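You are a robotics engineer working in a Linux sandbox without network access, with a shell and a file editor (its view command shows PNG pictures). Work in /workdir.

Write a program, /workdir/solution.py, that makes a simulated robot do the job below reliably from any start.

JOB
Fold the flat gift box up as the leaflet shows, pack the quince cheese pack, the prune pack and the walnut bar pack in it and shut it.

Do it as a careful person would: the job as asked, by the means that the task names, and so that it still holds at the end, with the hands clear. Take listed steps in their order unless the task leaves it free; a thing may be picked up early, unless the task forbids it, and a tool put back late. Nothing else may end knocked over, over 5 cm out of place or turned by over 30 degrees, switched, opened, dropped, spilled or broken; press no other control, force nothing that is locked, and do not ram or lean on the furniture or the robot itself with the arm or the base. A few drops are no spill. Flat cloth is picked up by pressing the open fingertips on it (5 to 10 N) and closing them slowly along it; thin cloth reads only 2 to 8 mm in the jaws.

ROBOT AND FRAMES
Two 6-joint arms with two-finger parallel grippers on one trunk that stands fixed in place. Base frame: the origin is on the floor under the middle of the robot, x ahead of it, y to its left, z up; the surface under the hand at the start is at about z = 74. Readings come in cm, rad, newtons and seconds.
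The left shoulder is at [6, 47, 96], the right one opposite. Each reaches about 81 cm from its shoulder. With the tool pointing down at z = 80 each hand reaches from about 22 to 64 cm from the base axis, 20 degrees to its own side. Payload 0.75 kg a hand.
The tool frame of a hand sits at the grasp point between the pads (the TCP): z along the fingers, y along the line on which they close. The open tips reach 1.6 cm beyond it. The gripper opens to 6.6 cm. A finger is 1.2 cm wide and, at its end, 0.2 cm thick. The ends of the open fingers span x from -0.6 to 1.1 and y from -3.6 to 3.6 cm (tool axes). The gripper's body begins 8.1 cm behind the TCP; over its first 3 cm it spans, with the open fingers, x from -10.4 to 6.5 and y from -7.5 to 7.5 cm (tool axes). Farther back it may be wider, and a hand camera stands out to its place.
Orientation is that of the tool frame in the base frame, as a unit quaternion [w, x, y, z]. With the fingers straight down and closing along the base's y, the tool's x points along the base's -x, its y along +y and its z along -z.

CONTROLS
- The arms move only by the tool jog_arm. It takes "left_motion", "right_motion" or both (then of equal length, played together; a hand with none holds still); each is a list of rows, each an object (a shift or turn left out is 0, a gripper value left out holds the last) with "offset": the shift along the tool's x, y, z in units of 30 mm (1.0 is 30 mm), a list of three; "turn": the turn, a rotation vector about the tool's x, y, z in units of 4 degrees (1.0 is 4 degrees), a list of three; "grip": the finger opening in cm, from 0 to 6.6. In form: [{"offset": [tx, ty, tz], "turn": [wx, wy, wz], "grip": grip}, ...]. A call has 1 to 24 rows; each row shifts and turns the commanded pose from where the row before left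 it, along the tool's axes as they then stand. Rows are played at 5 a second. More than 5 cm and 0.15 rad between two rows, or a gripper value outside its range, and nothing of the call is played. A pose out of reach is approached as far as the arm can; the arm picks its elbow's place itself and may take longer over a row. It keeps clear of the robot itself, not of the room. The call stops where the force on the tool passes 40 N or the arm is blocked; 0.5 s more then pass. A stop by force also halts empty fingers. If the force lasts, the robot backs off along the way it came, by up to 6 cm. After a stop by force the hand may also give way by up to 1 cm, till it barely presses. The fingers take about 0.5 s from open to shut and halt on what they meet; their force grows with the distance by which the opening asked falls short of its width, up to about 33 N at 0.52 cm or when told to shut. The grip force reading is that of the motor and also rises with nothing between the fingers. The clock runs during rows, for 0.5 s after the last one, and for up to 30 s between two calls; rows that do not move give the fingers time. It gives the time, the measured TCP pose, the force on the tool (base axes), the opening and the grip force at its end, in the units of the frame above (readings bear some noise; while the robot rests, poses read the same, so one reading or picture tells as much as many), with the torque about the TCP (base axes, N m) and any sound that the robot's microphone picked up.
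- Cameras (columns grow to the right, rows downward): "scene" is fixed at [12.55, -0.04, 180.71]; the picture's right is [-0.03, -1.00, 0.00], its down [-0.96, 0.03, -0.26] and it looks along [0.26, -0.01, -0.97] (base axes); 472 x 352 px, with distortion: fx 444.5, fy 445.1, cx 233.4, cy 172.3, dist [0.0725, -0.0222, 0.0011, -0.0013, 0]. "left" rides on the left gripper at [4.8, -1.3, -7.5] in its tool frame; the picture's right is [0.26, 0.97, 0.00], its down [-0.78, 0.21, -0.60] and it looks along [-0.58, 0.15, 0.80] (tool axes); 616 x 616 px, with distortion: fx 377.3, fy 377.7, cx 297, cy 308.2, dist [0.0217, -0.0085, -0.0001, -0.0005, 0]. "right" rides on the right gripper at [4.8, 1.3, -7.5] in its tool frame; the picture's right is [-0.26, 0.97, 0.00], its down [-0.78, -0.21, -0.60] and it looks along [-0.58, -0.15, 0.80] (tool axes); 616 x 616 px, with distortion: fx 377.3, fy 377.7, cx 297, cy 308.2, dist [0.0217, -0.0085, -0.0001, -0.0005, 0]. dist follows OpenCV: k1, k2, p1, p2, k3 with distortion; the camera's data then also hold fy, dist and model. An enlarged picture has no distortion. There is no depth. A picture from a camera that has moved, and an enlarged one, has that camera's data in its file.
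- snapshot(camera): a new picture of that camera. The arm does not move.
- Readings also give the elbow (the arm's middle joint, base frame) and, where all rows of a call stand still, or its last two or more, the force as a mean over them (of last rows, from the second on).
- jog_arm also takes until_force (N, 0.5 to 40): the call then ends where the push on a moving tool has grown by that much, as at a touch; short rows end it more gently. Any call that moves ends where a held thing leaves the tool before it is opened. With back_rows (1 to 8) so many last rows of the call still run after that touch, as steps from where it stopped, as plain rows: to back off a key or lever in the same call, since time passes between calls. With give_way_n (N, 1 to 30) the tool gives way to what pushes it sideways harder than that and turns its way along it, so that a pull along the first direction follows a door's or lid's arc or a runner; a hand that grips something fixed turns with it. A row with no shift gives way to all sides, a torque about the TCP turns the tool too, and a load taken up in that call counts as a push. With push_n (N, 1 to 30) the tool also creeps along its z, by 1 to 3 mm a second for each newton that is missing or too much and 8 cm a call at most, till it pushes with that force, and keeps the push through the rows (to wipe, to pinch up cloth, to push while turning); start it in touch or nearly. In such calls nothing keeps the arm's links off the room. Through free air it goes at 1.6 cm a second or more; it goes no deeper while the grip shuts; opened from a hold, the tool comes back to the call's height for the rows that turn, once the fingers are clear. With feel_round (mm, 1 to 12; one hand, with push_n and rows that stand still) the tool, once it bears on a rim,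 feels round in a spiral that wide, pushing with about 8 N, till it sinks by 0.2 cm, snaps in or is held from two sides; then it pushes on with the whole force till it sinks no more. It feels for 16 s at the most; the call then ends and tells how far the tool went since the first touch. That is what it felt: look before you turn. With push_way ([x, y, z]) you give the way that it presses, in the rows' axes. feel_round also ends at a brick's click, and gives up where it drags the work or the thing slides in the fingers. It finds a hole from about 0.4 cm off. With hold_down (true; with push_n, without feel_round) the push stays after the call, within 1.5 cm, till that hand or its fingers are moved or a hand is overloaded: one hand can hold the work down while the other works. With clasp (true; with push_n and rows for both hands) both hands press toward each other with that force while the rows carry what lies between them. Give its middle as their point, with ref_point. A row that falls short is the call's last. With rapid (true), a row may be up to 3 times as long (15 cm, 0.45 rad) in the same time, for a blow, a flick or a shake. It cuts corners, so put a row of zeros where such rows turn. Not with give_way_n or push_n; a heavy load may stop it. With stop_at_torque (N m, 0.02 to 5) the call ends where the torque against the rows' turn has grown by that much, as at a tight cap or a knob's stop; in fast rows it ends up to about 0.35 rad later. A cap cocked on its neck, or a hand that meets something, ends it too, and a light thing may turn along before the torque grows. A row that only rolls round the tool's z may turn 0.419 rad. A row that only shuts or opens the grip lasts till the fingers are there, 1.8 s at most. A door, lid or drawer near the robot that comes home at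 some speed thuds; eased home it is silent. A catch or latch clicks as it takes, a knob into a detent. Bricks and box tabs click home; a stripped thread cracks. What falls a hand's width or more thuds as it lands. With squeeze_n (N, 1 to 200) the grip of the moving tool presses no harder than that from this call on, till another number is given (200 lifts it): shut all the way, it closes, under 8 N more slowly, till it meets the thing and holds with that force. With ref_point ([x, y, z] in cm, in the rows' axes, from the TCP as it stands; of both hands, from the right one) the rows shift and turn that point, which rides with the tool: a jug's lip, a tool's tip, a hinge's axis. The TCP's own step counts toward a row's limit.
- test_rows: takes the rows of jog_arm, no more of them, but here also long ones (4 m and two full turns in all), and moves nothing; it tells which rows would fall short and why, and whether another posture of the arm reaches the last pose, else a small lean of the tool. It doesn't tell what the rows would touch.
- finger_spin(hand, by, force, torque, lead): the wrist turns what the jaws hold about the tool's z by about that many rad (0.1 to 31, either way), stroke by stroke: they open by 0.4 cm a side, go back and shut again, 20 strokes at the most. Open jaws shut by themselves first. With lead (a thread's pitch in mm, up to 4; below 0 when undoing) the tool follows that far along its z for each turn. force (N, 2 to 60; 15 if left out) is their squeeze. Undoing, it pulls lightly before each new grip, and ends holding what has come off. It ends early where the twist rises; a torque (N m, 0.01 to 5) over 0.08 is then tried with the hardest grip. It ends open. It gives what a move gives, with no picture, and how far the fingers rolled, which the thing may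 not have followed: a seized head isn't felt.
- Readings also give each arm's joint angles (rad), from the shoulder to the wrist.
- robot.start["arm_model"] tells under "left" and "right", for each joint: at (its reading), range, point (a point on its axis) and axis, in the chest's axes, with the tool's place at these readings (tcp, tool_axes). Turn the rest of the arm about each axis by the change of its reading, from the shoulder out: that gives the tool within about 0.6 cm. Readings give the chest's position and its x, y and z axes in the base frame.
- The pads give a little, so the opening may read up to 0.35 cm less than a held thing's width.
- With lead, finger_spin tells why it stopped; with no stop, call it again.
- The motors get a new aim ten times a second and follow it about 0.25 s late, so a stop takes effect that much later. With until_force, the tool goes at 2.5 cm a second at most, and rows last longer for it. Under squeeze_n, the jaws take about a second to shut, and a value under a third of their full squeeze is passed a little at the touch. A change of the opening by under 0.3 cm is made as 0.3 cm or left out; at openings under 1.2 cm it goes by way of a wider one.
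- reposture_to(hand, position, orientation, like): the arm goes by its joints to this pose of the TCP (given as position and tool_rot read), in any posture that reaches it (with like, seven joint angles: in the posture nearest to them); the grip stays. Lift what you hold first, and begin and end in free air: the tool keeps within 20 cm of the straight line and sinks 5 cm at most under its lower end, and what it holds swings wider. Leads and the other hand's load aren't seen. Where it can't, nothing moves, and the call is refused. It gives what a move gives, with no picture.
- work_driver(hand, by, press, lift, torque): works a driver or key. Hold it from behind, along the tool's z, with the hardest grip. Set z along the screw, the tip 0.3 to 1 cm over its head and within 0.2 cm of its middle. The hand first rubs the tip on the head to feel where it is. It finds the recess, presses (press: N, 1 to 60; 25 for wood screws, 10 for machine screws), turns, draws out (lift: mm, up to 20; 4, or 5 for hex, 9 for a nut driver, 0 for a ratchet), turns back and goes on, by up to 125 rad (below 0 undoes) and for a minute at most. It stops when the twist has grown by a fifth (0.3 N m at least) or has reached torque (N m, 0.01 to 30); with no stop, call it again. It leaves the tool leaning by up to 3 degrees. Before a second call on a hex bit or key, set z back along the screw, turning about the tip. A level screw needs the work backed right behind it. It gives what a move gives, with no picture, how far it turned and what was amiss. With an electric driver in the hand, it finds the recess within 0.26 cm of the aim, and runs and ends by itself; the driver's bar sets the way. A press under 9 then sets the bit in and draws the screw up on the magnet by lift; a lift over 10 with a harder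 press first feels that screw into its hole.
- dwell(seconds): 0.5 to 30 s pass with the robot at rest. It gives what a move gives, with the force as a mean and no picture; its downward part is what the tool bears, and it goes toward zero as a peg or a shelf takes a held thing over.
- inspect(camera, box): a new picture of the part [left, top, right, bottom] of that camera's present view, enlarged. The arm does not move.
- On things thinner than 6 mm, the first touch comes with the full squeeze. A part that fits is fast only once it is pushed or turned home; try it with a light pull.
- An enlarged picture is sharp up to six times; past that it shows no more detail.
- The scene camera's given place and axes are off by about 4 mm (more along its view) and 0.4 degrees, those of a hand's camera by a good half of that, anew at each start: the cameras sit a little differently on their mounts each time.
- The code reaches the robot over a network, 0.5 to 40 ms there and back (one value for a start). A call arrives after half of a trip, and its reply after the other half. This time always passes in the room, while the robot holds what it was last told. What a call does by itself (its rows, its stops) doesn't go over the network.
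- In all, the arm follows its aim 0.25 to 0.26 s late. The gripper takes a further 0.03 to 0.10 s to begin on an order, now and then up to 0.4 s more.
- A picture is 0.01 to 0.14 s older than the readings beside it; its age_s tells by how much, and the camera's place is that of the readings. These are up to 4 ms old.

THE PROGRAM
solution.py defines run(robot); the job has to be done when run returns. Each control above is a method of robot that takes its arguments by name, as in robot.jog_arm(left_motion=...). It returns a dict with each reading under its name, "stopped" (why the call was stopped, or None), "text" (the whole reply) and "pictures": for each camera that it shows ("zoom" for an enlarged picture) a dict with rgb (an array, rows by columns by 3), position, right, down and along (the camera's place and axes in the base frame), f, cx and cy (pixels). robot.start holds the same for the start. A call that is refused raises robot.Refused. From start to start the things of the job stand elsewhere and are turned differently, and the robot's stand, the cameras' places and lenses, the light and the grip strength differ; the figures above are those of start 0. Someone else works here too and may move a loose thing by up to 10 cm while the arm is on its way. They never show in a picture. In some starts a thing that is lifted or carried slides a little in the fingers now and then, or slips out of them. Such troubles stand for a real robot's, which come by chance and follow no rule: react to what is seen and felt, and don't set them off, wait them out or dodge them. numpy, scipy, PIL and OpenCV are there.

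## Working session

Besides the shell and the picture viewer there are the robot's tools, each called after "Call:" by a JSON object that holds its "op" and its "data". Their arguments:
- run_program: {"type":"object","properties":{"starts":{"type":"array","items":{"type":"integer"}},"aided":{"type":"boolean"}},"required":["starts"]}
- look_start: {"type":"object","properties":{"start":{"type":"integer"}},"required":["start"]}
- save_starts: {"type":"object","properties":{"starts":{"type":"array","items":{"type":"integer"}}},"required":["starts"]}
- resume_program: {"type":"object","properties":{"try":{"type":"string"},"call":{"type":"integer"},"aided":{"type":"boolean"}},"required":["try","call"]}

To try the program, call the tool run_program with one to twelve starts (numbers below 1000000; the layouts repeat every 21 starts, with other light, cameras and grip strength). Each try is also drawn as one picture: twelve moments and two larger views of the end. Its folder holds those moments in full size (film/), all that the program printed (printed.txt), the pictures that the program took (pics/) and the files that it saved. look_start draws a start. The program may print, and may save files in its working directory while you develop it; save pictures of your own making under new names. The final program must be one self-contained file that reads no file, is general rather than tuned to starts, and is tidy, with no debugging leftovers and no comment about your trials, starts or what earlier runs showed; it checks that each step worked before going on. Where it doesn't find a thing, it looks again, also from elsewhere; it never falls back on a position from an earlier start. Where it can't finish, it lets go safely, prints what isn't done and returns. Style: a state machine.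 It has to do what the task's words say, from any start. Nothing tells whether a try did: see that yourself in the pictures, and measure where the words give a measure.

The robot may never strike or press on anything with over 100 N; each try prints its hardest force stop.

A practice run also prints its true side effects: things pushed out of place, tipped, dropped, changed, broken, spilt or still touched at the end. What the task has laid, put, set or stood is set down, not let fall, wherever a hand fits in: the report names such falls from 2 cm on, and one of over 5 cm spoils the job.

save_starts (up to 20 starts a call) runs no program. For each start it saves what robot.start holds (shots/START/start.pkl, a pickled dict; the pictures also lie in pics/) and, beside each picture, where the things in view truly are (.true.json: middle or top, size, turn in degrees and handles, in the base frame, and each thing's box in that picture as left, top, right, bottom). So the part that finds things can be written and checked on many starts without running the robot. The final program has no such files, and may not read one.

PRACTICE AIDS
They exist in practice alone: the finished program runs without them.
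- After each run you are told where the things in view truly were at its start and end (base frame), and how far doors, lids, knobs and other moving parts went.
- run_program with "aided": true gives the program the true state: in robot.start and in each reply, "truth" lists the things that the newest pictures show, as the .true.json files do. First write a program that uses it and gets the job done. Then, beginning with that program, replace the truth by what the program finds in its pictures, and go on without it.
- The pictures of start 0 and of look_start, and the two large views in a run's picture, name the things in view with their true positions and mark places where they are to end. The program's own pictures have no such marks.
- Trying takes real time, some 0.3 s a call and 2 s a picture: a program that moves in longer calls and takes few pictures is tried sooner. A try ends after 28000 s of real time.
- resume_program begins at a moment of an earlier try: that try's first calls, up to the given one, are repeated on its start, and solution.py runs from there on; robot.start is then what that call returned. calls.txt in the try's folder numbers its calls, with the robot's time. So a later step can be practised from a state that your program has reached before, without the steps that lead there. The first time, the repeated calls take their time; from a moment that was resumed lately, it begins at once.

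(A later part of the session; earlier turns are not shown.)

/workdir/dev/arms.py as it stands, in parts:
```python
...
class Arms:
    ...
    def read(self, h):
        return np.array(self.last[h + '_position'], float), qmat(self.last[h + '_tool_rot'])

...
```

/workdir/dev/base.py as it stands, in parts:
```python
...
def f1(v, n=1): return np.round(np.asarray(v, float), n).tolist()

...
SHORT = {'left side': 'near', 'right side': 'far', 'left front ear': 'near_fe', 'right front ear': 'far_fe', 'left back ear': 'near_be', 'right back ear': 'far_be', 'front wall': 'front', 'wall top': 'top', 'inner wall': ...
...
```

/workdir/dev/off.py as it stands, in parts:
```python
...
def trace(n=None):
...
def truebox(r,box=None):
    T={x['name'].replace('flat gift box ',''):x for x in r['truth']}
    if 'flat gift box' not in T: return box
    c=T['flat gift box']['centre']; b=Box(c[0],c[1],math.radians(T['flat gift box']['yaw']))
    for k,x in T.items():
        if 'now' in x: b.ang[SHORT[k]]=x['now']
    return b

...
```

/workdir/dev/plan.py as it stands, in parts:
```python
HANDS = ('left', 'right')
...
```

```bash
cd /workdir/dev; ./s 045 | sed 's/orient0 calibrate[0-9]* //; s/the force on the tool passed its limit at/F/; s/(the readings.*//' | grep -v '^ *$' | cut -c1-230 | awk '{k=$0; gsub(/[0-9]+/,"",k); if(k!=p) print; p=k}' | sed 's/END.*real/END real/'
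```

```text
045_start1 clear20 sides66 > (far 9/22) 
  !! sides 105 the side did not come up
     > ears166 > > front_up274 front_top297 front_roll313 front_tabs321 (inner 99/109) (front 89/52) (top 84/50) (inner 96/64) back_up334 
  !! back_up 339 the double wall is not between the fingers
     (front 89/15) (top 84/40) (inner 96/51) 
  !! back_up 349 the double wall is not between the fingers
     (top 84/47) 
  !! back_up 361 the double wall is not between the fingers
     (top 84/40) 
  !! back_up 387 the double wall is not between the fingers
  END real=1490
045_start12 clear22 
  !! clear 35 the walnut pack is not between the fingers
  !! clear 46 the walnut pack is out of reach
  END real=153
045_start13 clear22 sides69 > > 
  !! sides 123 stopped in row 5 (left hand): F 40 N 
     > 
  !! sides 139 stopped in row 11 (left hand): F 40 N 
     > (near 0/52) 
  !! sides 175 the side did not come up
     > ears196 > > front_up314 
  !! front_up 327 the inner wall did not come up
     front_top357 front_roll373 > front_tabs382 click back_up394 wings_in413 > flap_in458 wings_upright475 (back -0/10) lid_up503 pack520 shut_lid570 
  END real=2215
045_start16 clear23 sides56 > > 
  !! sides 112 stopped in row 10 (right hand): F 40 N 
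     > ears144 > > > front_up259 front_top283 > front_roll299 front_tabs308 click back_up321 (back 33/13) (lid -0/24) wings_in341 (lid -1/17) (far_wing -0/66) 
  !! wings_in 359 a wing has sprung back
     (near_wing 63/0) 
  !! wings_in 373 the card is not between the fingers
  END real=1719
045_start18 clear22 sides40 > > (far_fe -9/-29) (far_be -9/-29) ears120 > 
  !! ears 153 the card is not between the fingers
     (far 92/80) (far_fe 75/-22) > 
  !! ears 181 the card is not between the fingers
     (far_fe 18/-22) 
  !! ears 226 the card is not between the fingers
  END real=848
045_start19 clear19 
  !! clear 44 the prune pack is not between the fingers
     sides58 > > 
  !! sides 103 stopped in row 20 (left hand): F 40 N 
     > 
  !! sides 149 the fold "near" has sprung back
     > ears166 > > front_up269 front_top292 front_roll306 front_tabs315 (inner 99/109) back_up328 wings_in348 > flap_in394 wings_upright411 (back -0/12) lid_up446 click pack465 shut_lid520 
  END real=2042
045_start20 clear22 sides28 > ears93 > > > front_up227 front_top250 front_roll264 > front_tabs274 (inner 99/109) back_up288 wings_in307 > click flap_in352 wings_upright369 (back -0/14) lid_up405 pack422 shut_lid478 
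  !! shut_lid 513 the lid does not lie flush
     (lid 67/94) 
  !! shut_lid 543 the lid does not lie flush
     (lid 67/94) 
  !! shut_lid 573 the lid does not lie flush
     > 
  !! shut_lid 580 stopped in row 5 (right hand): F 40 N 
     (lid 68/94) 
  !! shut_lid 609 the lid does not lie flush
  END real=2208
045_start3 clear23 sides54 > 
  !! sides 104 the side did not come up
     > (far 1/23) 
  !! sides 151 the side did not come up
     > ears177 > > > front_up295 front_top319 front_roll334 front_tabs343 back_up356 wings_in375 > click flap_in422 wings_upright439 (back -0/12) lid_up471 pack488 
  !! pack 497 the quince pack is not between the fingers
     shut_lid552 
  END real=2296
045_start4 clear23 sides56 > (far_fe -9/-40) (far_be -9/-40) > 
  !! sides 115 stopped in row 4 (left hand): F 40 N 
     (near -12/0) > 
  !! sides 131 stopped in row 5 (left hand): F 40 N 
     > 
  !! sides 147 stopped in row 5 (left hand): F 40 N 
     > 
  !! sides 163 stopped in row 5 (left hand): F 40 N 
     > 
  !! sides 179 stopped in row 5 (left hand): F 40 N 
  END real=609
045_start5 clear19 sides37 > > ears110 > > front_up229 front_top252 front_roll267 front_tabs276 back_up289 (front 90/52) (top 83/53) (inner 95/62) wings_in310 
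  !! wings_in 317 the double wall is not between the fingers
     (front 90/24) (top 83/43) (inner 95/52) 
  !! wings_in 331 the double wall is not between the fingers
  END real=1394
045_start7 clear19 sides37 > > 
  !! sides 101 stopped in row 1 (left hand): F 40 N 
     > ears155 > > > front_up272 front_top295 front_roll311 > front_tabs319 (front 89/51) (top 84/50) (inner 96/64) back_up332 
  !! back_up 338 the double wall is not between the fingers
     (front 89/18) (top 84/41) (inner 96/50) (back 18/-0) 
  !! back_up 356 the double wall is not between the fingers
  END real=1423
045_start9 clear23 sides54 
  !! sides 77 the fold "near" has sprung back
     > ears131 > > > front_up262 
  !! front_up 278 the card is not between the fingers
     (inner 42/6) front_top301 front_roll317 > front_tabs325 (top 80/70) back_up338 (back 36/19) (lid 1/21) wings_in357 > flap_in397 wings_upright412 lid_up441 click pack458 shut_lid507 
  !! shut_lid 529 stopped in row 3 (right hand): F 54 N 
     (far_be 84/96) (near_be 83/95) (back 88/73) (lid 68/57) (flap 71/84) (back 88/49) (lid 91/47) 
  !! shut_lid 570 the lid does not lie flush
     > (back 87/73) (lid 68/57) (flap 87/106) (back 88/48) (lid 91/36) (flap 88/72) 
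  !! shut_lid 617 the lid does not lie flush
     > (back 88/71) (lid 68/57) (flap 88/109) (back 88/50) (lid 91/43) (flap 88/72) 
  !! shut_lid 662 the lid does not lie flush
     > (back 88/71) (lid 68/57) (flap 88/102) (back 88/50) (lid 91/47) 
  !! shut_lid 709 the lid does not lie flush
  END real=2633
```

```bash
cd /workdir/dev; for n in 1 5 7 3 9 19 20 13 16; do echo "--- $n"; ./l 045_start$n\$ 2>/dev/null; cut -c1-200 /workdir/runs/045_start$n/log.txt | awk '/== front_roll/{f=1} /== back_up/{f=0} f' | grep -E "squeeze|seat|SOUND|low r" | sed 's/near_fe=[0-9]* //; s/far_fe=[0-9]* //' | cut -c1-150; grep SOUND /workdir/runs/045_start$n/log.txt | tr '\n' ' '; echo; done
```

```text
--- 1
[318] low r:[0.1,-7.4,0.8] e=[0.1,0.2,0.2] F=[-7,-12,6] g=3.44 front=88 inner=54 
[320] squeeze 90.0/69.8/110.3 r:[0.2,-8.6,0.7] e=[0.2,0.2,0.1] F=[6,11,1] g=0.8 front=90 inner=110 near=88 far=88 top=70 
[329] seat 89.8/69.7/108.5 r:[-0.1,-8.6,5.7] e=[-0.1,-0.1,0.2] F=[-4,-4,21] g=6.56 inner=108 

--- 5
[272] low r:[0.1,-7.7,1.1] e=[0.1,-0.1,0.5] F=[-7,-11,7] g=3.4 top=97 
[275] squeeze 90.0/71.7/108.5 r:[0.3,-8.9,1.2] e=[0.3,-0.1,0.6] F=[7,7,1] g=0.81 front=90 inner=108 near=88 far=88 top=72 box=35.1,4.8,3
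[284] seat 89.8/69.9/107.9 r:[0.0,-8.7,5.4] e=[0.0,-0.2,-0.1] F=[0,3,18] g=6.59 near_be=83 

--- 7
[316] low r:[-0.0,-7.5,0.7] e=[-0.0,0.1,0.1] F=[-8,-13,4] g=3.38 inner=54 top=96 
[318] squeeze 90.0/70.6/109.5 r:[0.0,-8.7,0.7] e=[0.0,0.1,0.1] F=[5,8,0] g=0.84 front=90 inner=110 near=89 far=89 top=71 
[326] seat 89.8/69.8/108.2 r:[-0.1,-8.6,5.5] e=[-0.1,-0.1,0.0] F=[-4,-7,20] g=6.55 near=88 far=88 

--- 3
[339] low r:[0.5,-7.5,2.8] e=[0.5,0.1,2.2] F=[-8,-12,26] g=3.67 front=91 inner=104 top=31 
[342] squeeze 90.0/70.6/109.5 r:[0.3,-8.9,0.7] e=[0.3,-0.1,0.1] F=[12,13,-4] g=0.82 front=90 inner=110 near=88 far=90 top=71 
[351] seat 89.7/69.9/107.9 r:[0.1,-8.7,5.8] e=[0.1,-0.2,0.3] F=[-1,-1,18] g=6.59  
  SOUND 416 click, click 
--- 9
[322] low r:[-0.2,-7.2,0.9] e=[-0.2,0.4,0.3] F=[-9,-9,4] g=3.48 inner=53 top=97 
[324] squeeze 90.0/70.4/109.6 r:[-0.1,-8.4,0.9] e=[-0.1,0.4,0.3] F=[5,9,-3] g=0.87 inner=110 top=70 
[333] seat 89.7/69.9/108.0 r:[0.2,-8.7,5.6] e=[0.2,-0.2,0.1] F=[-1,-1,21] g=6.6  
  SOUND 447 click, click 
--- 19
[311] low r:[0.1,-7.7,0.9] e=[0.1,-0.1,0.3] F=[-8,-13,6] g=3.29 inner=55 
[314] squeeze 90.0/69.9/110.2 r:[0.4,-8.6,1.1] e=[0.4,0.2,0.5] F=[9,15,-10] g=0.83 front=90 inner=110 top=70 box=35.8,3.3,3
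[323] seat 89.8/69.8/108.3 r:[0.1,-8.6,5.7] e=[0.1,-0.1,0.2] F=[2,4,22] g=6.53 inner=108 
  SOUND 457 click, click 
--- 20
[270] low r:[0.3,-7.5,1.2] e=[0.3,0.1,0.6] F=[-10,-12,7] g=3.43 inner=52 
[273] squeeze 90.0/70.0/110.1 r:[0.5,-8.7,1.4] e=[0.5,0.1,0.8] F=[11,13,-8] g=0.83 front=90 inner=110 near=89 top=70 box=39.2,2.7,8
[282] seat 89.8/69.7/108.6 r:[-0.2,-8.4,5.7] e=[-0.2,0.0,0.2] F=[1,2,22] g=6.53  
  SOUND 346 click, click 
--- 13
[379] low r:[-0.1,-7.3,0.9] e=[-0.1,0.3,0.3] F=[-8,-10,3] g=3.41 inner=54 top=97 
[381] squeeze 89.8/75.2/105.1 r:[-0.0,-8.6,1.0] e=[-0.0,0.2,0.4] F=[5,12,0] g=0.86 front=90 inner=105 near=89 far=89 top=75 box=34.7,3.7,2
  SOUND 387 click, click
[389] seat 90.1/89.4/89.8 r:[-0.3,-8.3,5.4] e=[-0.3,0.1,-0.1] F=[2,3,19] g=6.53 inner=90 top=89 
  SOUND 387 click, click 
--- 16
[304] low r:[-0.1,-7.8,0.8] e=[-0.1,-0.2,0.2] F=[-11,-14,6] g=3.33 inner=59 top=92 
[307] squeeze 89.7/76.0/104.3 r:[0.2,-8.8,0.8] e=[0.2,-0.0,0.2] F=[13,13,-3] g=0.83 front=90 inner=104 top=76 box=40.1,2.6,6
  SOUND 314 click, click
[316] seat 90.5/87.8/91.4 r:[-0.2,-8.5,5.4] e=[-0.2,-0.0,-0.1] F=[1,4,18] g=6.55 inner=91 top=88 
  SOUND 314 click, click 
```

```bash
cd /workdir/dev; python3 - <<'E'
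exec(open('off.py').read())
for n,c in ((3,416),(9,447),(19,457),(20,346)):
    T=trace(f'045_start{n}'); print('---',n); A={}
    for t in T[:c+2]:
        r=t[2]
        for x in r.get('truth') or []:
            if 'now' in x: A[SHORT[x['name'].replace('flat gift box ','')]]=x['now']
        if t[0]>=c-3: print(t[0],t[4],f1(r['right_position']),f1(r['right_force'],0),r['right_gripper_width'],'aim',f1(t[3]['right'][0]),[A[k] for k in ('front','top','inner')],r.get('heard'))
E
for n in 1 5 3; do grep -E "clamp|tipped|level" /workdir/runs/045_start$n/log.txt | head -4 | cut -c1-190; done
```

```text
--- 3
413 snapshot [37.0, -12.8, 77.3] [-2.0, -3.0, 7.0] 0.82 aim [36.8, -12.5, 77.4] [89.7, 78.3, 102.1] None
414 jog_arm [37.0, -12.8, 77.3] [-2.0, -3.0, 6.0] 0.82 aim [36.8, -12.5, 77.4] [89.7, 78.3, 102.1] None
415 jog_arm [37.0, -12.8, 77.3] [-2.0, -3.0, 7.0] 0.82 aim [36.8, -12.5, 77.4] [89.7, 78.4, 102.0] None
416 jog_arm [36.9, -12.7, 77.3] [-2.0, -3.0, 7.0] 0.82 aim [36.8, -12.5, 77.4] [90.0, 79.8, 100.7] click, click
417 dwell [37.0, -12.7, 77.3] [-0.0, -2.0, 6.0] 0.82 aim [36.8, -12.5, 77.4] [90.1, 79.8, 100.7] None
--- 9
444 jog_arm [36.0, -13.9, 77.2] [-6.0, -7.0, 4.0] 4.5 aim [35.9, -13.3, 77.4] [89.5, 79.4, 99.7] None
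445 jog_arm [36.1, -13.9, 77.3] [-4.0, -6.0, 1.0] 4.5 aim [35.9, -13.3, 77.4] [89.5, 79.4, 99.7] None
446 jog_arm [36.0, -13.9, 77.3] [-3.0, -6.0, -1.0] 4.5 aim [35.9, -13.3, 77.4] [89.5, 79.4, 99.7] None
447 jog_arm [36.0, -13.8, 77.4] [-6.0, -8.0, 3.0] 0.84 aim [35.9, -13.3, 77.4] [89.6, 80.3, 100.2] click, click
448 jog_arm [36.0, -14.4, 77.3] [5.0, 7.0, -3.0] 0.84 aim [35.8, -14.0, 77.4] [89.6, 80.2, 100.2] None
--- 19
454 jog_arm [38.0, -14.4, 77.6] [5.0, 6.0, -6.0] 0.83 aim [38.0, -14.2, 77.4] [89.6, 80.1, 100.4] None
455 jog_arm [38.0, -14.4, 77.6] [5.0, 6.0, -6.0] 0.83 aim [38.0, -14.2, 77.4] [89.6, 80.1, 100.4] None
456 jog_arm [38.0, -14.4, 77.6] [4.0, 5.0, -5.0] 0.83 aim [38.0, -14.2, 77.4] [89.6, 80.1, 100.4] None
457 jog_arm [38.1, -13.6, 77.6] [-6.0, -9.0, 4.0] 0.83 aim [38.0, -13.5, 77.4] [89.6, 80.2, 100.2] click, click
458 jog_arm [38.2, -13.7, 77.6] [-4.0, -7.0, 2.0] 0.83 aim [38.0, -13.5, 77.4] [89.6, 80.2, 100.2] None
--- 20
343 snapshot [37.2, -12.4, 77.4] [-1.0, -0.0, 6.0] 0.83 aim [37.1, -12.9, 77.4] [89.7, 79.1, 101.3] None
344 jog_arm [37.2, -12.4, 77.4] [-1.0, -1.0, 7.0] 0.83 aim [37.1, -12.9, 77.4] [89.7, 79.1, 101.3] None
345 jog_arm [37.2, -12.5, 77.4] [-1.0, -1.0, 7.0] 0.83 aim [37.1, -12.9, 77.4] [89.7, 79.2, 101.2] None
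346 jog_arm [37.2, -12.5, 77.4] [-2.0, -3.0, 8.0] 0.83 aim [37.1, -12.9, 77.4] [89.7, 80.6, 99.9] click, click
347 dwell [37.2, -12.5, 77.4] [-2.0, -2.0, 7.0] 0.83 aim [37.1, -12.9, 77.4] [89.9, 80.6, 99.9] None
[339] clamp r:[0.2,-8.8,1.8] e=[0.2,0.0,-0.0] F=[-1,-1,7] g=0.16 back=-1 front=0 inner=51 far_fe=81 top=38 box=36.1,9.7,2
[349] clamp r:[0.1,-9.0,1.5] e=[0.1,-0.1,-0.3] F=[-3,-6,4] g=0.32 front=10 inner=37 far=85 top=49 box=35.9,10.5,3
[361] clamp r:[0.1,-8.9,1.6] e=[0.1,-0.0,-0.2] F=[-1,-1,2] g=0.36 front=12 inner=34 near_be=82 top=50 box=35.5,11.5,3
[375] clamp r:[-0.1,-9.2,1.3] e=[-0.1,-0.4,-0.5] F=[-2,-3,2] g=0.0 front=15 inner=51 top=42 box=35.4,11.3,3
[295] clamp r:[-0.0,-9.1,1.6] e=[-0.0,-0.3,-0.2] F=[-1,-1,6] g=0.81 inner=110 top=71 box=35.2,4.5,3
[296] tipped r:[-0.1,-9.6,1.9] e=[-0.1,-0.1,0.1] F=[5,8,-6] g=0.81 back=-2 top=70 box=35.1,4.0,3 tilt 20
[301] level l:[0.3,29.3,13.7] e=[0.3,-0.1,0.4] F=[7,5,-6] g=0.18 r:[0.3,-9.0,2.2] e=[0.3,-0.2,0.4] F=[-6,-10,3] g=0.81 inner=108 lid=13 flap=-3 top=72 box=35.5,4.6,3 tilt 2
[317] clamp r:[-0.4,-8.9,1.5] e=[-0.4,-0.1,-0.3] F=[0,-1,5] g=0.18 back?=27 front=9 inner=45 near_be=83 near_fe=81 far_fe=80 top=37 box=35.0,8.7,1
[362] clamp r:[0.2,-8.8,1.9] e=[0.2,0.0,0.1] F=[-3,-5,6] g=0.82 back=-1 inner=109 top=71 box=39.3,2.9,6
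[363] tipped r:[0.0,-9.4,2.0] e=[0.0,0.1,0.1] F=[8,9,-6] g=0.82 back=-2 box=39.3,2.3,6 tilt 20
[368] level l:[0.2,29.3,13.9] e=[0.2,-0.1,0.6] F=[2,4,-1] g=0.2 r:[0.3,-9.0,2.3] e=[0.3,-0.1,0.5] F=[-7,-12,2] g=0.82 inner=107 lid=13 flap=-3 top=74 box=39.5,2.8,6 tilt 3
[381] clamp r:[-0.2,-8.7,1.7] e=[-0.2,0.2,-0.1] F=[5,6,8] g=0.82 near=89 top=75 box=39.3,3.3,5
```

```bash
cd /workdir/dev; show(){ cut -c1-170 /workdir/runs/045_start$1/log.txt | awk -v a=$2 -v b=$3 '{ if (match($0,/^\[[0-9]+\]/)) n=substr($0,2,RLENGTH-2)+0; else if (match($0,/n=[0-9]+/)) n=substr($0,RSTART+2,RLENGTH-2)+0; if (n>=a && n<=b) print }' | grep -v "^SETBACK.*stopped" | sed 's/the force on the tool passed its limit at/F/; s/(the readings.*//'; }; declare -f show > /tmp/show.sh; echo 4; show 4 56 131; echo 19; show 19 85 150
```

```text
4
== sides n=56 t=91 real=149
   choose left 0.3 (3, 10, -1) [-4.0, 1.0, 0.5, -0.1, 0.6, -0.8]
   place [33.0, 6.0, 0.09] 1.7
[59] look r 0.99 80 d=[-0.4,-0.0,-0.2]   
[62] look l 0.75 40 d=[-0.5,-0.0,-0.1]   
[65] dragged l:[-6.9,11.1,0.8] e=[0.3,1.5,0.2] F=[4,13,15] g=4.99 r:[5.6,-11.0,0.5] e=[-1.3,-0.4,-0.1] F=[-12,-12,14] g=5.01 far_wing=1 box=31.9,8.0,-5
[70] look s* 0.82 328 d=[-0.5,0.0,-0.4]   box=32.2,8.1,-5
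   choose left 0.5 (6, 10, -1) [-4.0, 4.0, 0.5, 0.1, 0.6, -0.8]
[72] look r 0.87 79 d=[-0.5,0.0,-0.5]   
[75] look l 0.78 41 d=[-0.5,-0.2,0.5]   box=32.2,8.3,-6
[78] dragged l:[-2.3,20.0,0.8] e=[0.8,1.2,0.2] F=[6,10,16] g=4.98 r:[1.2,-4.9,0.5] e=[-1.8,0.1,-0.1] F=[-13,-14,18] g=5.02  box=32.7,6.9,0
[83] look s 0.89 358 d=[-0.5,0.0,-0.0]   box=33.2,7.1,0
   choose left 1.3 (0, 10, -1) [-4.0, -2.0, 0.6, -0.1, 0.7, -0.7]
[85] look r 0.84 108 d=[-0.4,-0.1,0.1]   
[88] look l* 0.57 68 d=[-0.5,-0.1,-0.0]   box=33.3,7.2,0
[90] look l* 0.23 17 d=[-0.5,-0.1,-0.0]   
[91] down l:[14.1,-0.3,0.2] e=[-0.3,-0.3,0.1] F=[4,-2,12] g=6.54  
[93] in l:[13.7,0.1,0.3] e=[-0.0,0.1,0.2] F=[23,-11,-3] g=6.61  box=33.2,7.4,1
[94] up l:[11.8,0.9,4.0] e=[0.2,0.9,-0.2] F=[20,-7,3] g=6.59 far=49 box=33.0,7.8,3
[96] look l* 0.34 30 d=[-0.3,0.1,-0.5] WRONG {far: 12/20} far=20 
[99] over l:[5.5,-0.4,3.1] e=[0.5,-0.0,0.5] F=[15,-8,3] g=3.7 far_be=-5 far_fe=-5 far=138 box=32.9,7.9,3
[100] over l:[5.3,-0.3,2.9] e=[0.3,0.1,0.4] F=[12,-6,6] g=3.71 far_be=-12 far_fe=-12 far=141 box=32.8,7.9,3
[101] over l:[5.0,-0.2,2.7] e=[0.0,0.2,0.2] F=[17,-9,10] g=3.73 far_be=-19 far_fe=-20 far=144 box=32.7,8.0,4
[102] over l:[4.9,-0.1,2.6] e=[-0.1,0.2,0.0] F=[18,-9,12] g=3.74 far_be=-27 far_fe=-27 far=147 
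[103] held l:[4.2,0.2,1.9] e=[-0.8,0.6,-0.7] F=[12,-3,9] g=3.71 far_be=-74 far_fe=-74 far=159 box=32.4,8.2,5
[108] look s 0.64 257 d=[-0.4,-0.0,-0.5] WRONG {far_fe: -9/-40, far_be: -9/-40} far_be=-40 far_fe?=-40 far=95 box=32.5,8.1,6
== sides n=108 t=214 real=357
   choose left -2.6 None 
   place [40.0, 4.0, 0.0] 0.3
[110] look r* 0.42 36 d=[-0.4,-0.0,-0.5] WRONG {far_fe: -9/-40, far_be: -9/-40}  
[113] look l 0.68 39 d=[-0.4,-0.2,0.5] WRONG {far_fe: -9/-40, far_be: -9/-40}  box=32.5,8.3,5
  STOP 115 stopped in row 4 (left hand): F 40 N 
[124] look s 0.64 256 d=[-0.4,0.0,0.3] WRONG {near: -12/0, far_fe: -9/-40, far_be: -9/-40} flap=1 box=32.7,8.2,5
== sides n=124 t=247 real=411
   choose left -2.6 None 
   place [40.0, 4.0, 0.0] 0.3
[126] look r* 0.50 43 d=[-0.4,0.0,0.3] WRONG {near: -12/0, far_fe: -9/-40, far_be: -9/-40}  
[129] look l 0.70 40 d=[-0.4,-0.0,0.3] WRONG {near: -12/0, far_fe: -9/-40, far_be: -9/-40}  box=32.7,8.3,5
  STOP 131 stopped in row 5 (left hand): F 40 N 
19
[87] over l:[5.6,2.7,2.8] e=[0.6,0.0,0.3] F=[16,-9,1] g=3.73 far_be=-4 far_fe=-4 far=137 
[88] over l:[5.4,2.8,2.7] e=[0.4,0.2,0.2] F=[10,-3,4] g=3.75 far_be=-10 far_fe=-10 far=140 box=33.9,5.7,5
[89] over l:[5.2,2.9,2.6] e=[0.2,0.3,0.1] F=[16,-8,6] g=3.75 far_be=-14 far_fe=-14 far=142 box=33.9,5.8,5
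[90] over l:[5.1,2.9,2.6] e=[0.1,0.3,0.0] F=[15,-6,8] g=3.75 far_be=-18 far_fe=-19 far=144 box=33.8,5.8,5
[91] held l:[4.8,3.1,2.3] e=[-0.2,0.4,-0.2] F=[10,-1,8] g=3.73 far_be=-31 far_fe=-31 far=148 box=33.7,5.9,6
[96] look s 0.84 348 d=[-0.2,0.4,-0.4]  far_be=-14 far_fe?=-14 far=88 box=33.7,5.8,6
== sides n=96 t=162 real=289
   choose left -2.6 None 
   place [40.0, 4.0, 0.0] 0.5
[98] look r* 0.56 48 d=[-0.2,0.4,-0.4]   
[101] look l 0.84 48 d=[-0.2,0.3,-0.4]   box=33.7,5.9,6
  STOP 103 stopped in row 20 (left hand): F 40 N 
[112] look s* 0.95 390 d=[-0.2,0.4,0.4]  far=87 box=37.4,5.1,-1
== sides n=112 t=196 real=348
   choose left -2.2 None 
   place [40.0, 4.0, 0.0] 0.5
[114] look r 0.64 59 d=[-0.2,0.4,0.4]   
[117] look l 0.98 50 d=[-0.2,0.3,0.4]   box=37.4,5.2,-1
[120] dragged l:[2.8,20.7,0.6] e=[-0.1,0.8,0.0] F=[-9,13,19] g=4.85 r:[2.2,-4.1,0.7] e=[-1.9,1.2,0.1] F=[-10,-4,14] g=4.99  box=39.7,4.1,-1
[125] look s 0.95 396 d=[-0.3,0.4,-0.4]   box=40.1,4.0,-1
   choose left 0.5 (6, 10, 1) [2.0, 4.0, 0.6, 0.0, 0.7, -0.7]
[127] look r 0.82 110 d=[-0.3,0.4,-0.4]   
[130] look l 0.71 80 d=[-0.3,0.3,-0.3]   box=40.1,4.1,-1
[132] look l* 0.55 43 d=[-0.3,0.2,-0.2]   
[133] down l:[-14.6,6.0,0.1] e=[-0.2,0.0,-0.0] F=[-8,10,13] g=6.6  
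[135] in l:[-13.8,5.8,0.1] e=[-0.0,-0.2,-0.0] F=[-19,12,14] g=6.6  
[136] up l:[-12.0,5.8,4.0] e=[-0.4,-0.2,-0.3] F=[-15,4,1] g=6.6 near=50 box=40.1,4.0,-1
[137] more l:[-10.2,5.9,5.0] e=[1.4,-0.1,0.7] F=[-10,3,6] g=6.6 near=73 
[139] look l 0.61 68 d=[-0.2,0.3,-0.3]  near=36 
[143] over l:[-4.7,6.5,1.8] e=[0.3,0.8,-0.7] F=[-6,6,3] g=3.63 near=26 box=40.2,4.1,-1
[144] held l:[-4.5,6.4,1.8] e=[0.5,0.8,-0.7] F=[-4,4,2] g=3.63  
[149] look s 0.94 396 d=[-0.3,0.4,0.3]   box=40.3,4.2,-2
SETBACK sides 149 the fold "near" has sprung back
```

```bash
cd /workdir/dev; python3 - <<'E'
exec(open('off.py').read())
for n,c in ((4,115),(4,131),(19,103),(19,119),(13,123),(13,139),(7,101),(16,112)):
    T=trace(f'045_start{n}'); print('---',n)
    for t in T[c-1:c+1]:
        r=t[2]; s=''
        for h in HANDS:
            p,R,F=t[3][h]; s+=f" | {f1(r[h+'_position'])} F{f1(r.get(h+'_mean force',r[h+'_force']),0)} aim {f1(p)} z{f1(R[:,2],1)}"
        print(t[0],s.replace(', ',','),(r.get('stopped') or '')[11:30])
E
```

```text
--- 4
114  | [28.9,29.5,75.9] F[-7.0,7.0,23.0] aim [29.4,29.7,76.0] z[0.4,0.2,-0.9] | [32.2,3.9,76.2] F[-1.0,-2.0,13.0] aim [32.1,4.5,76.0] z[0.2,0.4,-0.9] 
115  | [29.2,29.4,76.0] F[-0.0,-2.0,4.0] aim [39.4,25.8,76.0] z[0.4,0.1,-0.9] | [32.4,3.8,76.2] F[2.0,2.0,1.0] aim [39.6,0.4,76.0] z[0.2,0.4,-0.9] row 4 (left hand): 
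--- 4
130  | [29.2,29.7,75.9] F[-7.0,6.0,24.0] aim [29.7,29.9,76.0] z[0.4,0.2,-0.9] | [32.2,4.1,76.2] F[-3.0,-5.0,13.0] aim [32.3,4.6,76.0] z[0.2,0.4,-0.9] 
131  | [30.0,29.5,76.0] F[0.0,1.0,0.0] aim [39.4,25.8,76.0] z[0.4,0.1,-0.9] | [32.7,3.9,76.2] F[2.0,1.0,3.0] aim [39.6,0.4,76.0] z[0.2,0.4,-0.9] row 5 (left hand): 
--- 19
102  | [30.4,27.8,76.0] F[-6.0,4.0,23.0] aim [30.7,27.9,76.0] z[0.4,0.2,-0.9] | [33.4,2.4,76.2] F[-1.0,-3.0,14.0] aim [33.5,2.6,76.0] z[0.2,0.4,-0.9] 
103  | [37.6,26.1,76.1] F[3.0,-3.0,1.0] aim [39.3,25.8,76.0] z[0.4,0.1,-0.9] | [37.7,1.1,76.2] F[3.0,3.0,1.0] aim [39.6,0.4,76.0] z[0.2,0.3,-0.9] row 20 (left hand):
--- 19
118  | [36.7,27.4,76.0] F[-6.0,2.0,19.0] aim [36.8,27.2,76.0] z[0.4,0.2,-0.9] | [36.8,1.8,76.2] F[-0.0,-1.0,14.0] aim [36.8,1.9,76.0] z[0.2,0.4,-0.9] 
119  | [39.1,26.3,76.0] F[-12.0,10.0,20.0] aim [39.4,25.7,76.0] z[0.4,0.2,-0.9] | [38.5,1.1,76.2] F[-9.0,-5.0,14.0] aim [39.7,0.4,76.0] z[0.2,0.4,-0.9] 
--- 13
122  | [31.6,30.0,76.4] F[-5.0,2.0,22.0] aim [31.4,29.3,76.0] z[0.4,0.2,-0.9] | [32.4,3.6,76.2] F[-3.0,-5.0,15.0] aim [32.7,4.0,76.0] z[0.2,0.4,-0.9] 
123  | [32.2,29.9,76.4] F[-0.0,0.0,3.0] aim [39.4,25.8,76.0] z[0.4,0.2,-0.9] | [32.7,3.5,76.2] F[-2.0,-4.0,1.0] aim [39.6,0.4,76.0] z[0.2,0.4,-0.9] row 5 (left hand): 
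--- 13
138  | [32.0,30.2,76.4] F[-6.0,2.0,24.0] aim [31.9,29.2,76.0] z[0.4,0.2,-0.9] | [32.7,3.7,76.2] F[-3.0,-4.0,13.0] aim [33.2,3.9,76.0] z[0.2,0.4,-0.9] 
139  | [34.4,29.3,76.4] F[-2.0,2.0,5.0] aim [39.4,25.8,76.0] z[0.4,0.2,-0.9] | [34.3,2.9,76.2] F[-0.0,-2.0,3.0] aim [39.7,0.4,76.0] z[0.2,0.4,-0.9] row 11 (left hand):
--- 7
100  | [35.2,26.4,76.5] F[-10.0,10.0,20.0] aim [34.6,25.3,76.0] z[0.4,0.2,-0.9] | [37.8,1.6,76.2] F[-11.0,-8.0,13.0] aim [39.3,0.4,76.0] z[0.1,0.4,-0.9] 
101  | [35.6,26.0,76.6] F[2.0,-2.0,1.0] aim [35.0,24.5,76.0] z[0.4,0.2,-0.9] | [38.8,1.4,76.2] F[7.0,7.0,0.0] aim [40.7,-0.2,76.0] z[0.1,0.4,-0.9] row 1 (left hand): 
--- 16
111  | [47.7,12.1,76.1] F[16.0,-2.0,-4.0] aim [47.0,11.7,76.0] z[-0.1,-0.2,-1.0] | [35.4,7.8,76.3] F[-15.0,-14.0,28.0] aim [34.6,7.9,75.9] z[-0.0,0.7,-0.7] 
112  | [47.6,12.4,77.0] F[-3.0,2.0,1.0] aim [44.9,11.6,80.1] z[-0.1,-0.2,-1.0] | [35.4,8.0,76.4] F[3.0,4.0,-1.0] aim [34.6,7.9,75.9] z[-0.0,0.7,-0.7] row 10 (right hand)
```

```bash
cd /workdir/dev; . /tmp/show.sh; echo 1; show 1 85 105;  echo 3; show 3 92 151 | grep -v "look [rs] 0.[6-9]"; echo 13; show 13 160 175; echo 9; show 9 54 77
```

```text
1
[87] dragged l:[-3.4,21.0,0.6] e=[1.0,1.1,0.1] F=[6,10,17] g=5.0 r:[-0.1,-4.0,0.8] e=[-1.5,0.4,0.2] F=[-9,-5,10] g=4.96  box=32.7,6.6,1
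[92] look s 0.92 369 d=[0.0,0.0,0.2]   box=33.1,6.5,1
   choose left 1.3 (0, 10, -1) [-4.0, -2.0, 0.6, -0.1, 0.7, -0.7]
[94] look r 0.81 110 d=[0.1,0.2,0.3]   
[97] look l 0.76 88 d=[0.2,-0.2,0.3]   box=33.2,6.8,1
[99] look l 0.67 52 d=[0.2,-0.2,0.1]   
[100] down l:[14.0,-0.0,-0.0] e=[-0.4,-0.0,-0.1] F=[-4,3,8] g=6.6  
[102] in l:[13.6,0.6,0.0] e=[-0.1,0.6,-0.1] F=[15,-3,-2] g=6.6  box=33.1,7.1,2
[103] up l:[11.7,1.1,4.0] e=[0.1,1.1,-0.3] F=[19,-6,3] g=6.6 far=52 box=32.9,7.4,3
[105] look l* 0.32 28 d=[0.3,-0.8,0.1] WRONG {far: 9/22} far=22 
SETBACK sides 105 the side did not come up
3
[96] look l 0.70 82 d=[-0.1,-0.6,-0.6]   box=35.1,10.3,-6
[98] look l* 0.37 28 d=[-0.3,-0.6,-0.6]   
[99] down l:[14.0,3.0,-0.2] e=[-0.4,0.0,-0.3] F=[3,-2,8] g=6.55  
[101] in l:[13.6,3.7,-0.2] e=[-0.1,0.7,-0.3] F=[22,-8,-3] g=6.59  box=34.9,10.6,-5
[102] up l:[8.3,2.7,2.1] e=[-3.2,-0.3,-2.1] F=[11,-8,-5] g=6.59 far_be=1 box=35.2,10.7,-5
[104] look l 0.63 57 d=[-0.1,-0.5,-0.9] WRONG {far: 5/-0}  
SETBACK sides 104 the side did not come up
== sides n=112 t=215 real=391
   choose left 0.3 (3, 10, -1) [-4.0, 1.0, 0.6, -0.2, 0.7, -0.7]
   place [33.0, 10.0, 0.09] 0.9
[117] look l 0.81 46 d=[-0.2,-0.5,-0.6]   box=35.2,10.8,-5
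[120] dragged l:[-6.2,21.1,0.6] e=[-0.2,0.1,0.0] F=[-3,6,2] g=4.99 r:[-1.1,-3.5,0.8] e=[0.6,-0.2,0.2] F=[8,6,3] g=4.99  box=34.4,10.6,0
   choose left 0.2 (-3, 10, -1) [-2.0, -5.0, 0.6, -0.0, 0.7, -0.7]
[130] look l 0.72 36 d=[-0.1,-0.4,-0.5]   
[133] dragged l:[-3.5,21.8,0.6] e=[-0.0,0.3,0.0] F=[1,3,0] g=4.99 r:[-0.7,-3.3,0.8] e=[0.5,-0.2,0.2] F=[8,10,2] g=4.99  box=33.7,10.6,3
   choose left 0.5 (-3, 10, -1) [-2.0, -5.0, 0.6, -0.0, 0.7, -0.7]
[143] look l 0.62 69 d=[-0.1,-0.6,0.2]   box=33.8,10.8,2
[145] look l* 0.39 32 d=[-0.2,-0.7,0.0]   
[146] down l:[14.3,-2.9,-0.2] e=[-0.1,0.1,-0.3] F=[4,-1,9] g=6.55  
[148] in l:[13.7,-2.5,-0.2] e=[-0.0,0.5,-0.3] F=[23,-7,-3] g=6.59  box=33.7,11.0,3
[149] up l:[11.6,-1.8,3.9] e=[-0.0,1.2,-0.3] F=[19,-6,5] g=6.59 far=54 box=33.4,11.3,5
[151] look l* 0.20 20 d=[0.2,-1.2,-3.0] WRONG {far: 1/23} far=23 
SETBACK sides 151 the side did not come up
13
[161] look s 0.90 387 d=[0.5,-0.1,-0.0]   box=39.8,4.8,-1
   choose left 0.8 (-6, 10, 1) [4.0, -8.0, 0.6, 0.1, 0.7, -0.7]
[163] look r* 0.56 89 d=[0.5,-0.1,-0.1]   
[166] look l* 0.48 54 d=[0.4,-0.2,-0.0]   box=39.9,4.9,-1
[168] look l* 0.27 25 d=[0.4,-0.2,-0.0]   
[169] down l:[-14.4,-5.7,-0.1] e=[0.1,0.3,-0.2] F=[-4,10,10] g=6.6  
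[171] in l:[-13.6,-5.9,-0.0] e=[0.1,0.1,-0.1] F=[-18,12,11] g=6.6  
[172] up l:[-12.7,-5.9,2.9] e=[-1.2,0.1,-1.4] F=[-16,4,-1] g=6.6 near=36 box=39.9,4.8,-1
[173] more l:[-7.5,-4.9,4.3] e=[4.0,1.1,0.1] F=[-5,0,-3] g=6.6 near=106 box=39.9,4.9,-1
[175] look l* 0.15 13 d=[0.4,-0.2,-0.0] WRONG {near: 0/52} near=52 
SETBACK sides 175 the side did not come up
9
== sides n=54 t=96 real=158
   choose left 1.3 (-3, 4, 1) [4.0, -5.0, 0.6, -0.0, 0.7, -0.7]
[56] look r 0.66 110 d=[-0.3,0.1,-0.2]   
[59] look l 0.69 94 d=[-0.5,-0.1,-0.0]   box=46.3,8.4,-14
[61] look l* 0.41 37 d=[-0.4,-0.1,-0.1]   
[62] down l:[-14.6,-2.9,0.0] e=[-0.1,0.1,-0.1] F=[-9,11,14] g=6.6  
[64] in l:[-13.7,-3.0,0.0] e=[0.0,-0.0,-0.1] F=[-16,10,14] g=6.6  
[65] up l:[-12.5,-3.0,3.3] e=[-0.9,-0.0,-0.9] F=[-21,15,4] g=6.6 near=40 box=46.3,8.3,-14
[66] more l:[-9.1,-3.1,5.2] e=[2.4,-0.1,0.9] F=[-8,2,3] g=6.6 near=84 box=46.4,8.3,-14
[68] look l* 0.46 56 d=[-0.5,0.3,-0.2]  near=40 
[71] over l:[-4.7,-2.3,1.7] e=[0.3,0.9,-0.8] F=[-8,9,3] g=3.54 near=30 
[72] held l:[-4.6,-2.3,1.7] e=[0.4,0.8,-0.8] F=[-5,5,2] g=3.54  
[77] look s 0.95 382 d=[-0.4,0.0,-0.0]   box=46.5,8.5,-14
SETBACK sides 77 the fold "near" has sprung back
```

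```bash
cd /workdir/dev; ls -la; wc -l *.py; cat mk; cat s; cat v; cat /tmp/show.sh; cat /tmp/ed.py
```

```text
total 168
drwxr-xr-x 3 agent agent  4096 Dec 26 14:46 .
drwxr-xr-x 8 agent agent  4096 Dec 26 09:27 ..
-rw-r--r-- 1 agent agent  9095 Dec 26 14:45 arms.py
-rw-r--r-- 1 agent agent  1852 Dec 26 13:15 base.py
-rw-r--r-- 1 agent agent  5979 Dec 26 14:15 dbg.py
-rw-r--r-- 1 agent agent   166 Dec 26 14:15 e1.py
-rw-r--r-- 1 agent agent 47758 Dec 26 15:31 job.py
-rw-r--r-- 1 agent agent  2820 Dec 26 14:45 kin.py
-rwxr-xr-x 1 agent agent   129 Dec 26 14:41 l
-rwxr-xr-x 1 agent agent   789 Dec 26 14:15 mk
-rw-r--r-- 1 agent agent  2260 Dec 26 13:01 model.py
-rw-r--r-- 1 agent agent  3340 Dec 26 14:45 off.py
drwxr-xr-x 2 agent agent  4096 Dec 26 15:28 old
-rw-r--r-- 1 agent agent  6359 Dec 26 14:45 plan.py
-rwxr-xr-x 1 agent agent  1266 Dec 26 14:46 s
-rw-r--r-- 1 agent agent 23897 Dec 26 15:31 see.py
-rw-r--r-- 1 agent agent  8261 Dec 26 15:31 task.py
-rwxr-xr-x 1 agent agent   559 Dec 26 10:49 tt
-rwxr-xr-x 1 agent agent   748 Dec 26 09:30 v
-rw-r--r-- 1 agent agent   531 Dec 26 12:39 x.py
   197 arms.py
    39 base.py
    76 dbg.py
     4 e1.py
   891 job.py
    45 kin.py
    37 model.py
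    71 off.py
   136 plan.py
   397 see.py
   211 task.py
     9 x.py
  2113 total
#!/usr/bin/env python3
import sys,glob,base64,pickle,py_compile,os
os.chdir('/workdir/dev'); a=sys.argv[1:]
src='\n\n'.join(open(f).read() for f in ['base.py','kin.py','model.py','see.py','plan.py','arms.py','job.py','task.py','dbg.py']+[x for x in a if x.endswith('.py')])
rest=[x for x in a if not x.endswith('.py')]
if rest:
    f=sorted(glob.glob(f'/workdir/runs/{rest[0].zfill(3)}*/ck_{rest[1]}.pkl'))[-1]; raw=open(f,'rb').read()
    src+=f'\nRESUME=({rest[1]!r},{base64.b64encode(raw)!r})\n'; print('resume',f.split('/')[-2],'call',pickle.loads(raw)['n'])
src+='''
_run=run
def run(robot):
    import traceback
    try: _run(robot)
    except Exception: log(traceback.format_exc()[-700:])
'''
open('../solution.py','w').write(src); py_compile.compile('../solution.py',doraise=True)
#!/usr/bin/env python3
# s [run] : compact summary of all starts of a run
import sys,glob,re
pre=sys.argv[1] if len(sys.argv)>1 else sorted(glob.glob('/workdir/runs/*'))[-1].split('/')[-1][:3]
for d in sorted(glob.glob(f'/workdir/runs/{pre}*')):
    try: L=open(d+'/log.txt').read().split('\n')
    except OSError: print(d,'no log'); continue
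    out=[]; last=None; wrong={}
    for i,l in enumerate(L):
        if l.startswith('=='):
            s=l.split()
            if s[1]!=last: out.append(f'{s[1]}{s[2][2:]}')
            last=s[1]
        elif l.startswith('SETBACK'): out.append('\n  !! '+l[8:130]+'\n    ')
        elif l.startswith('   place'): out.append('>')
        elif 'Error' in l or l.startswith('  File'): out.append('\n'+l)
        elif l.startswith('END'): out.append('\n  '+l)
        elif 'SOUND' in l and 'click' not in l: out.append('['+l.strip()[6:60]+']')
        elif 'SOUND' in l: out.append('click')
        m=re.search(r'WRONG \{(.*?)\}',l)
        if m and '?' not in m[1]:
            for w in m[1].split(', '):
                n,v=w.split(': '); a,b=map(float,v.split('/'))
                if abs(a-b)>9 and abs(a-b-wrong.get(n,0))>5: out.append(f'({n} {v})')
                wrong[n]=a-b
    print(d.split('/')[-1],' '.join(out))
#!/usr/bin/env python3
import sys,glob,os
exec(open('/workdir/dev/off.py').read())
a=sys.argv[1:]; run=None; W=460
while a and a[0][0] in 'rw':
    if a[0][0]=='r': run=int(a[0][1:])
    else: W=int(a[0][1:])
    a=a[1:]
ns=picns(run)
if a: ns=[n for x in a for n in ns if int(x.split('-')[0])<=n<=int(x.split('-')[-1])]
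ims=[]
for n in ns:
    p=picn(n,run); im=p['rgb']; s=W/max(im.shape[:2]); ims.append((cv2.resize(im,None,fx=s,fy=s,interpolation=cv2.INTER_AREA),f'{n} {p["cam"]}'))
Hh=max(i.shape[0] for i,_ in ims); out=[]
for im,n in ims:
    o=np.zeros((Hh,W,3),np.uint8); o[:im.shape[0],:min(W,im.shape[1])]=im[:,:W]; cv2.putText(o,n,(4,16),0,.55,(255,255,0),2); out.append(o)
sheet(out,min(len(out),max(1,1900//W)))
print(rundir(run),ns)
show () 
{ 
    cut -c1-170 /workdir/runs/045_start$1/log.txt | awk -v a=$2 -v b=$3 '{ if (match($0,/^\[[0-9]+\]/)) n=substr($0,2,RLENGTH-2)+0; else if (match($0,/n=[0-9]+/)) n=substr($0,RSTART+2,RLENGTH-2)+0; if (n>=a && n<=b) print }' | grep -v "^SETBACK.*stopped" | sed 's/the force on the tool passed its limit at/F/; s/(the readings.*//'
}
def sub(s,a,b,n=1):
    assert a in s, a
    return s.replace(a,b,n)
def between(s,a,b,new):
    i=s.index(a); j=s.index(b,i); return s[:i]+new+s[j:]
```

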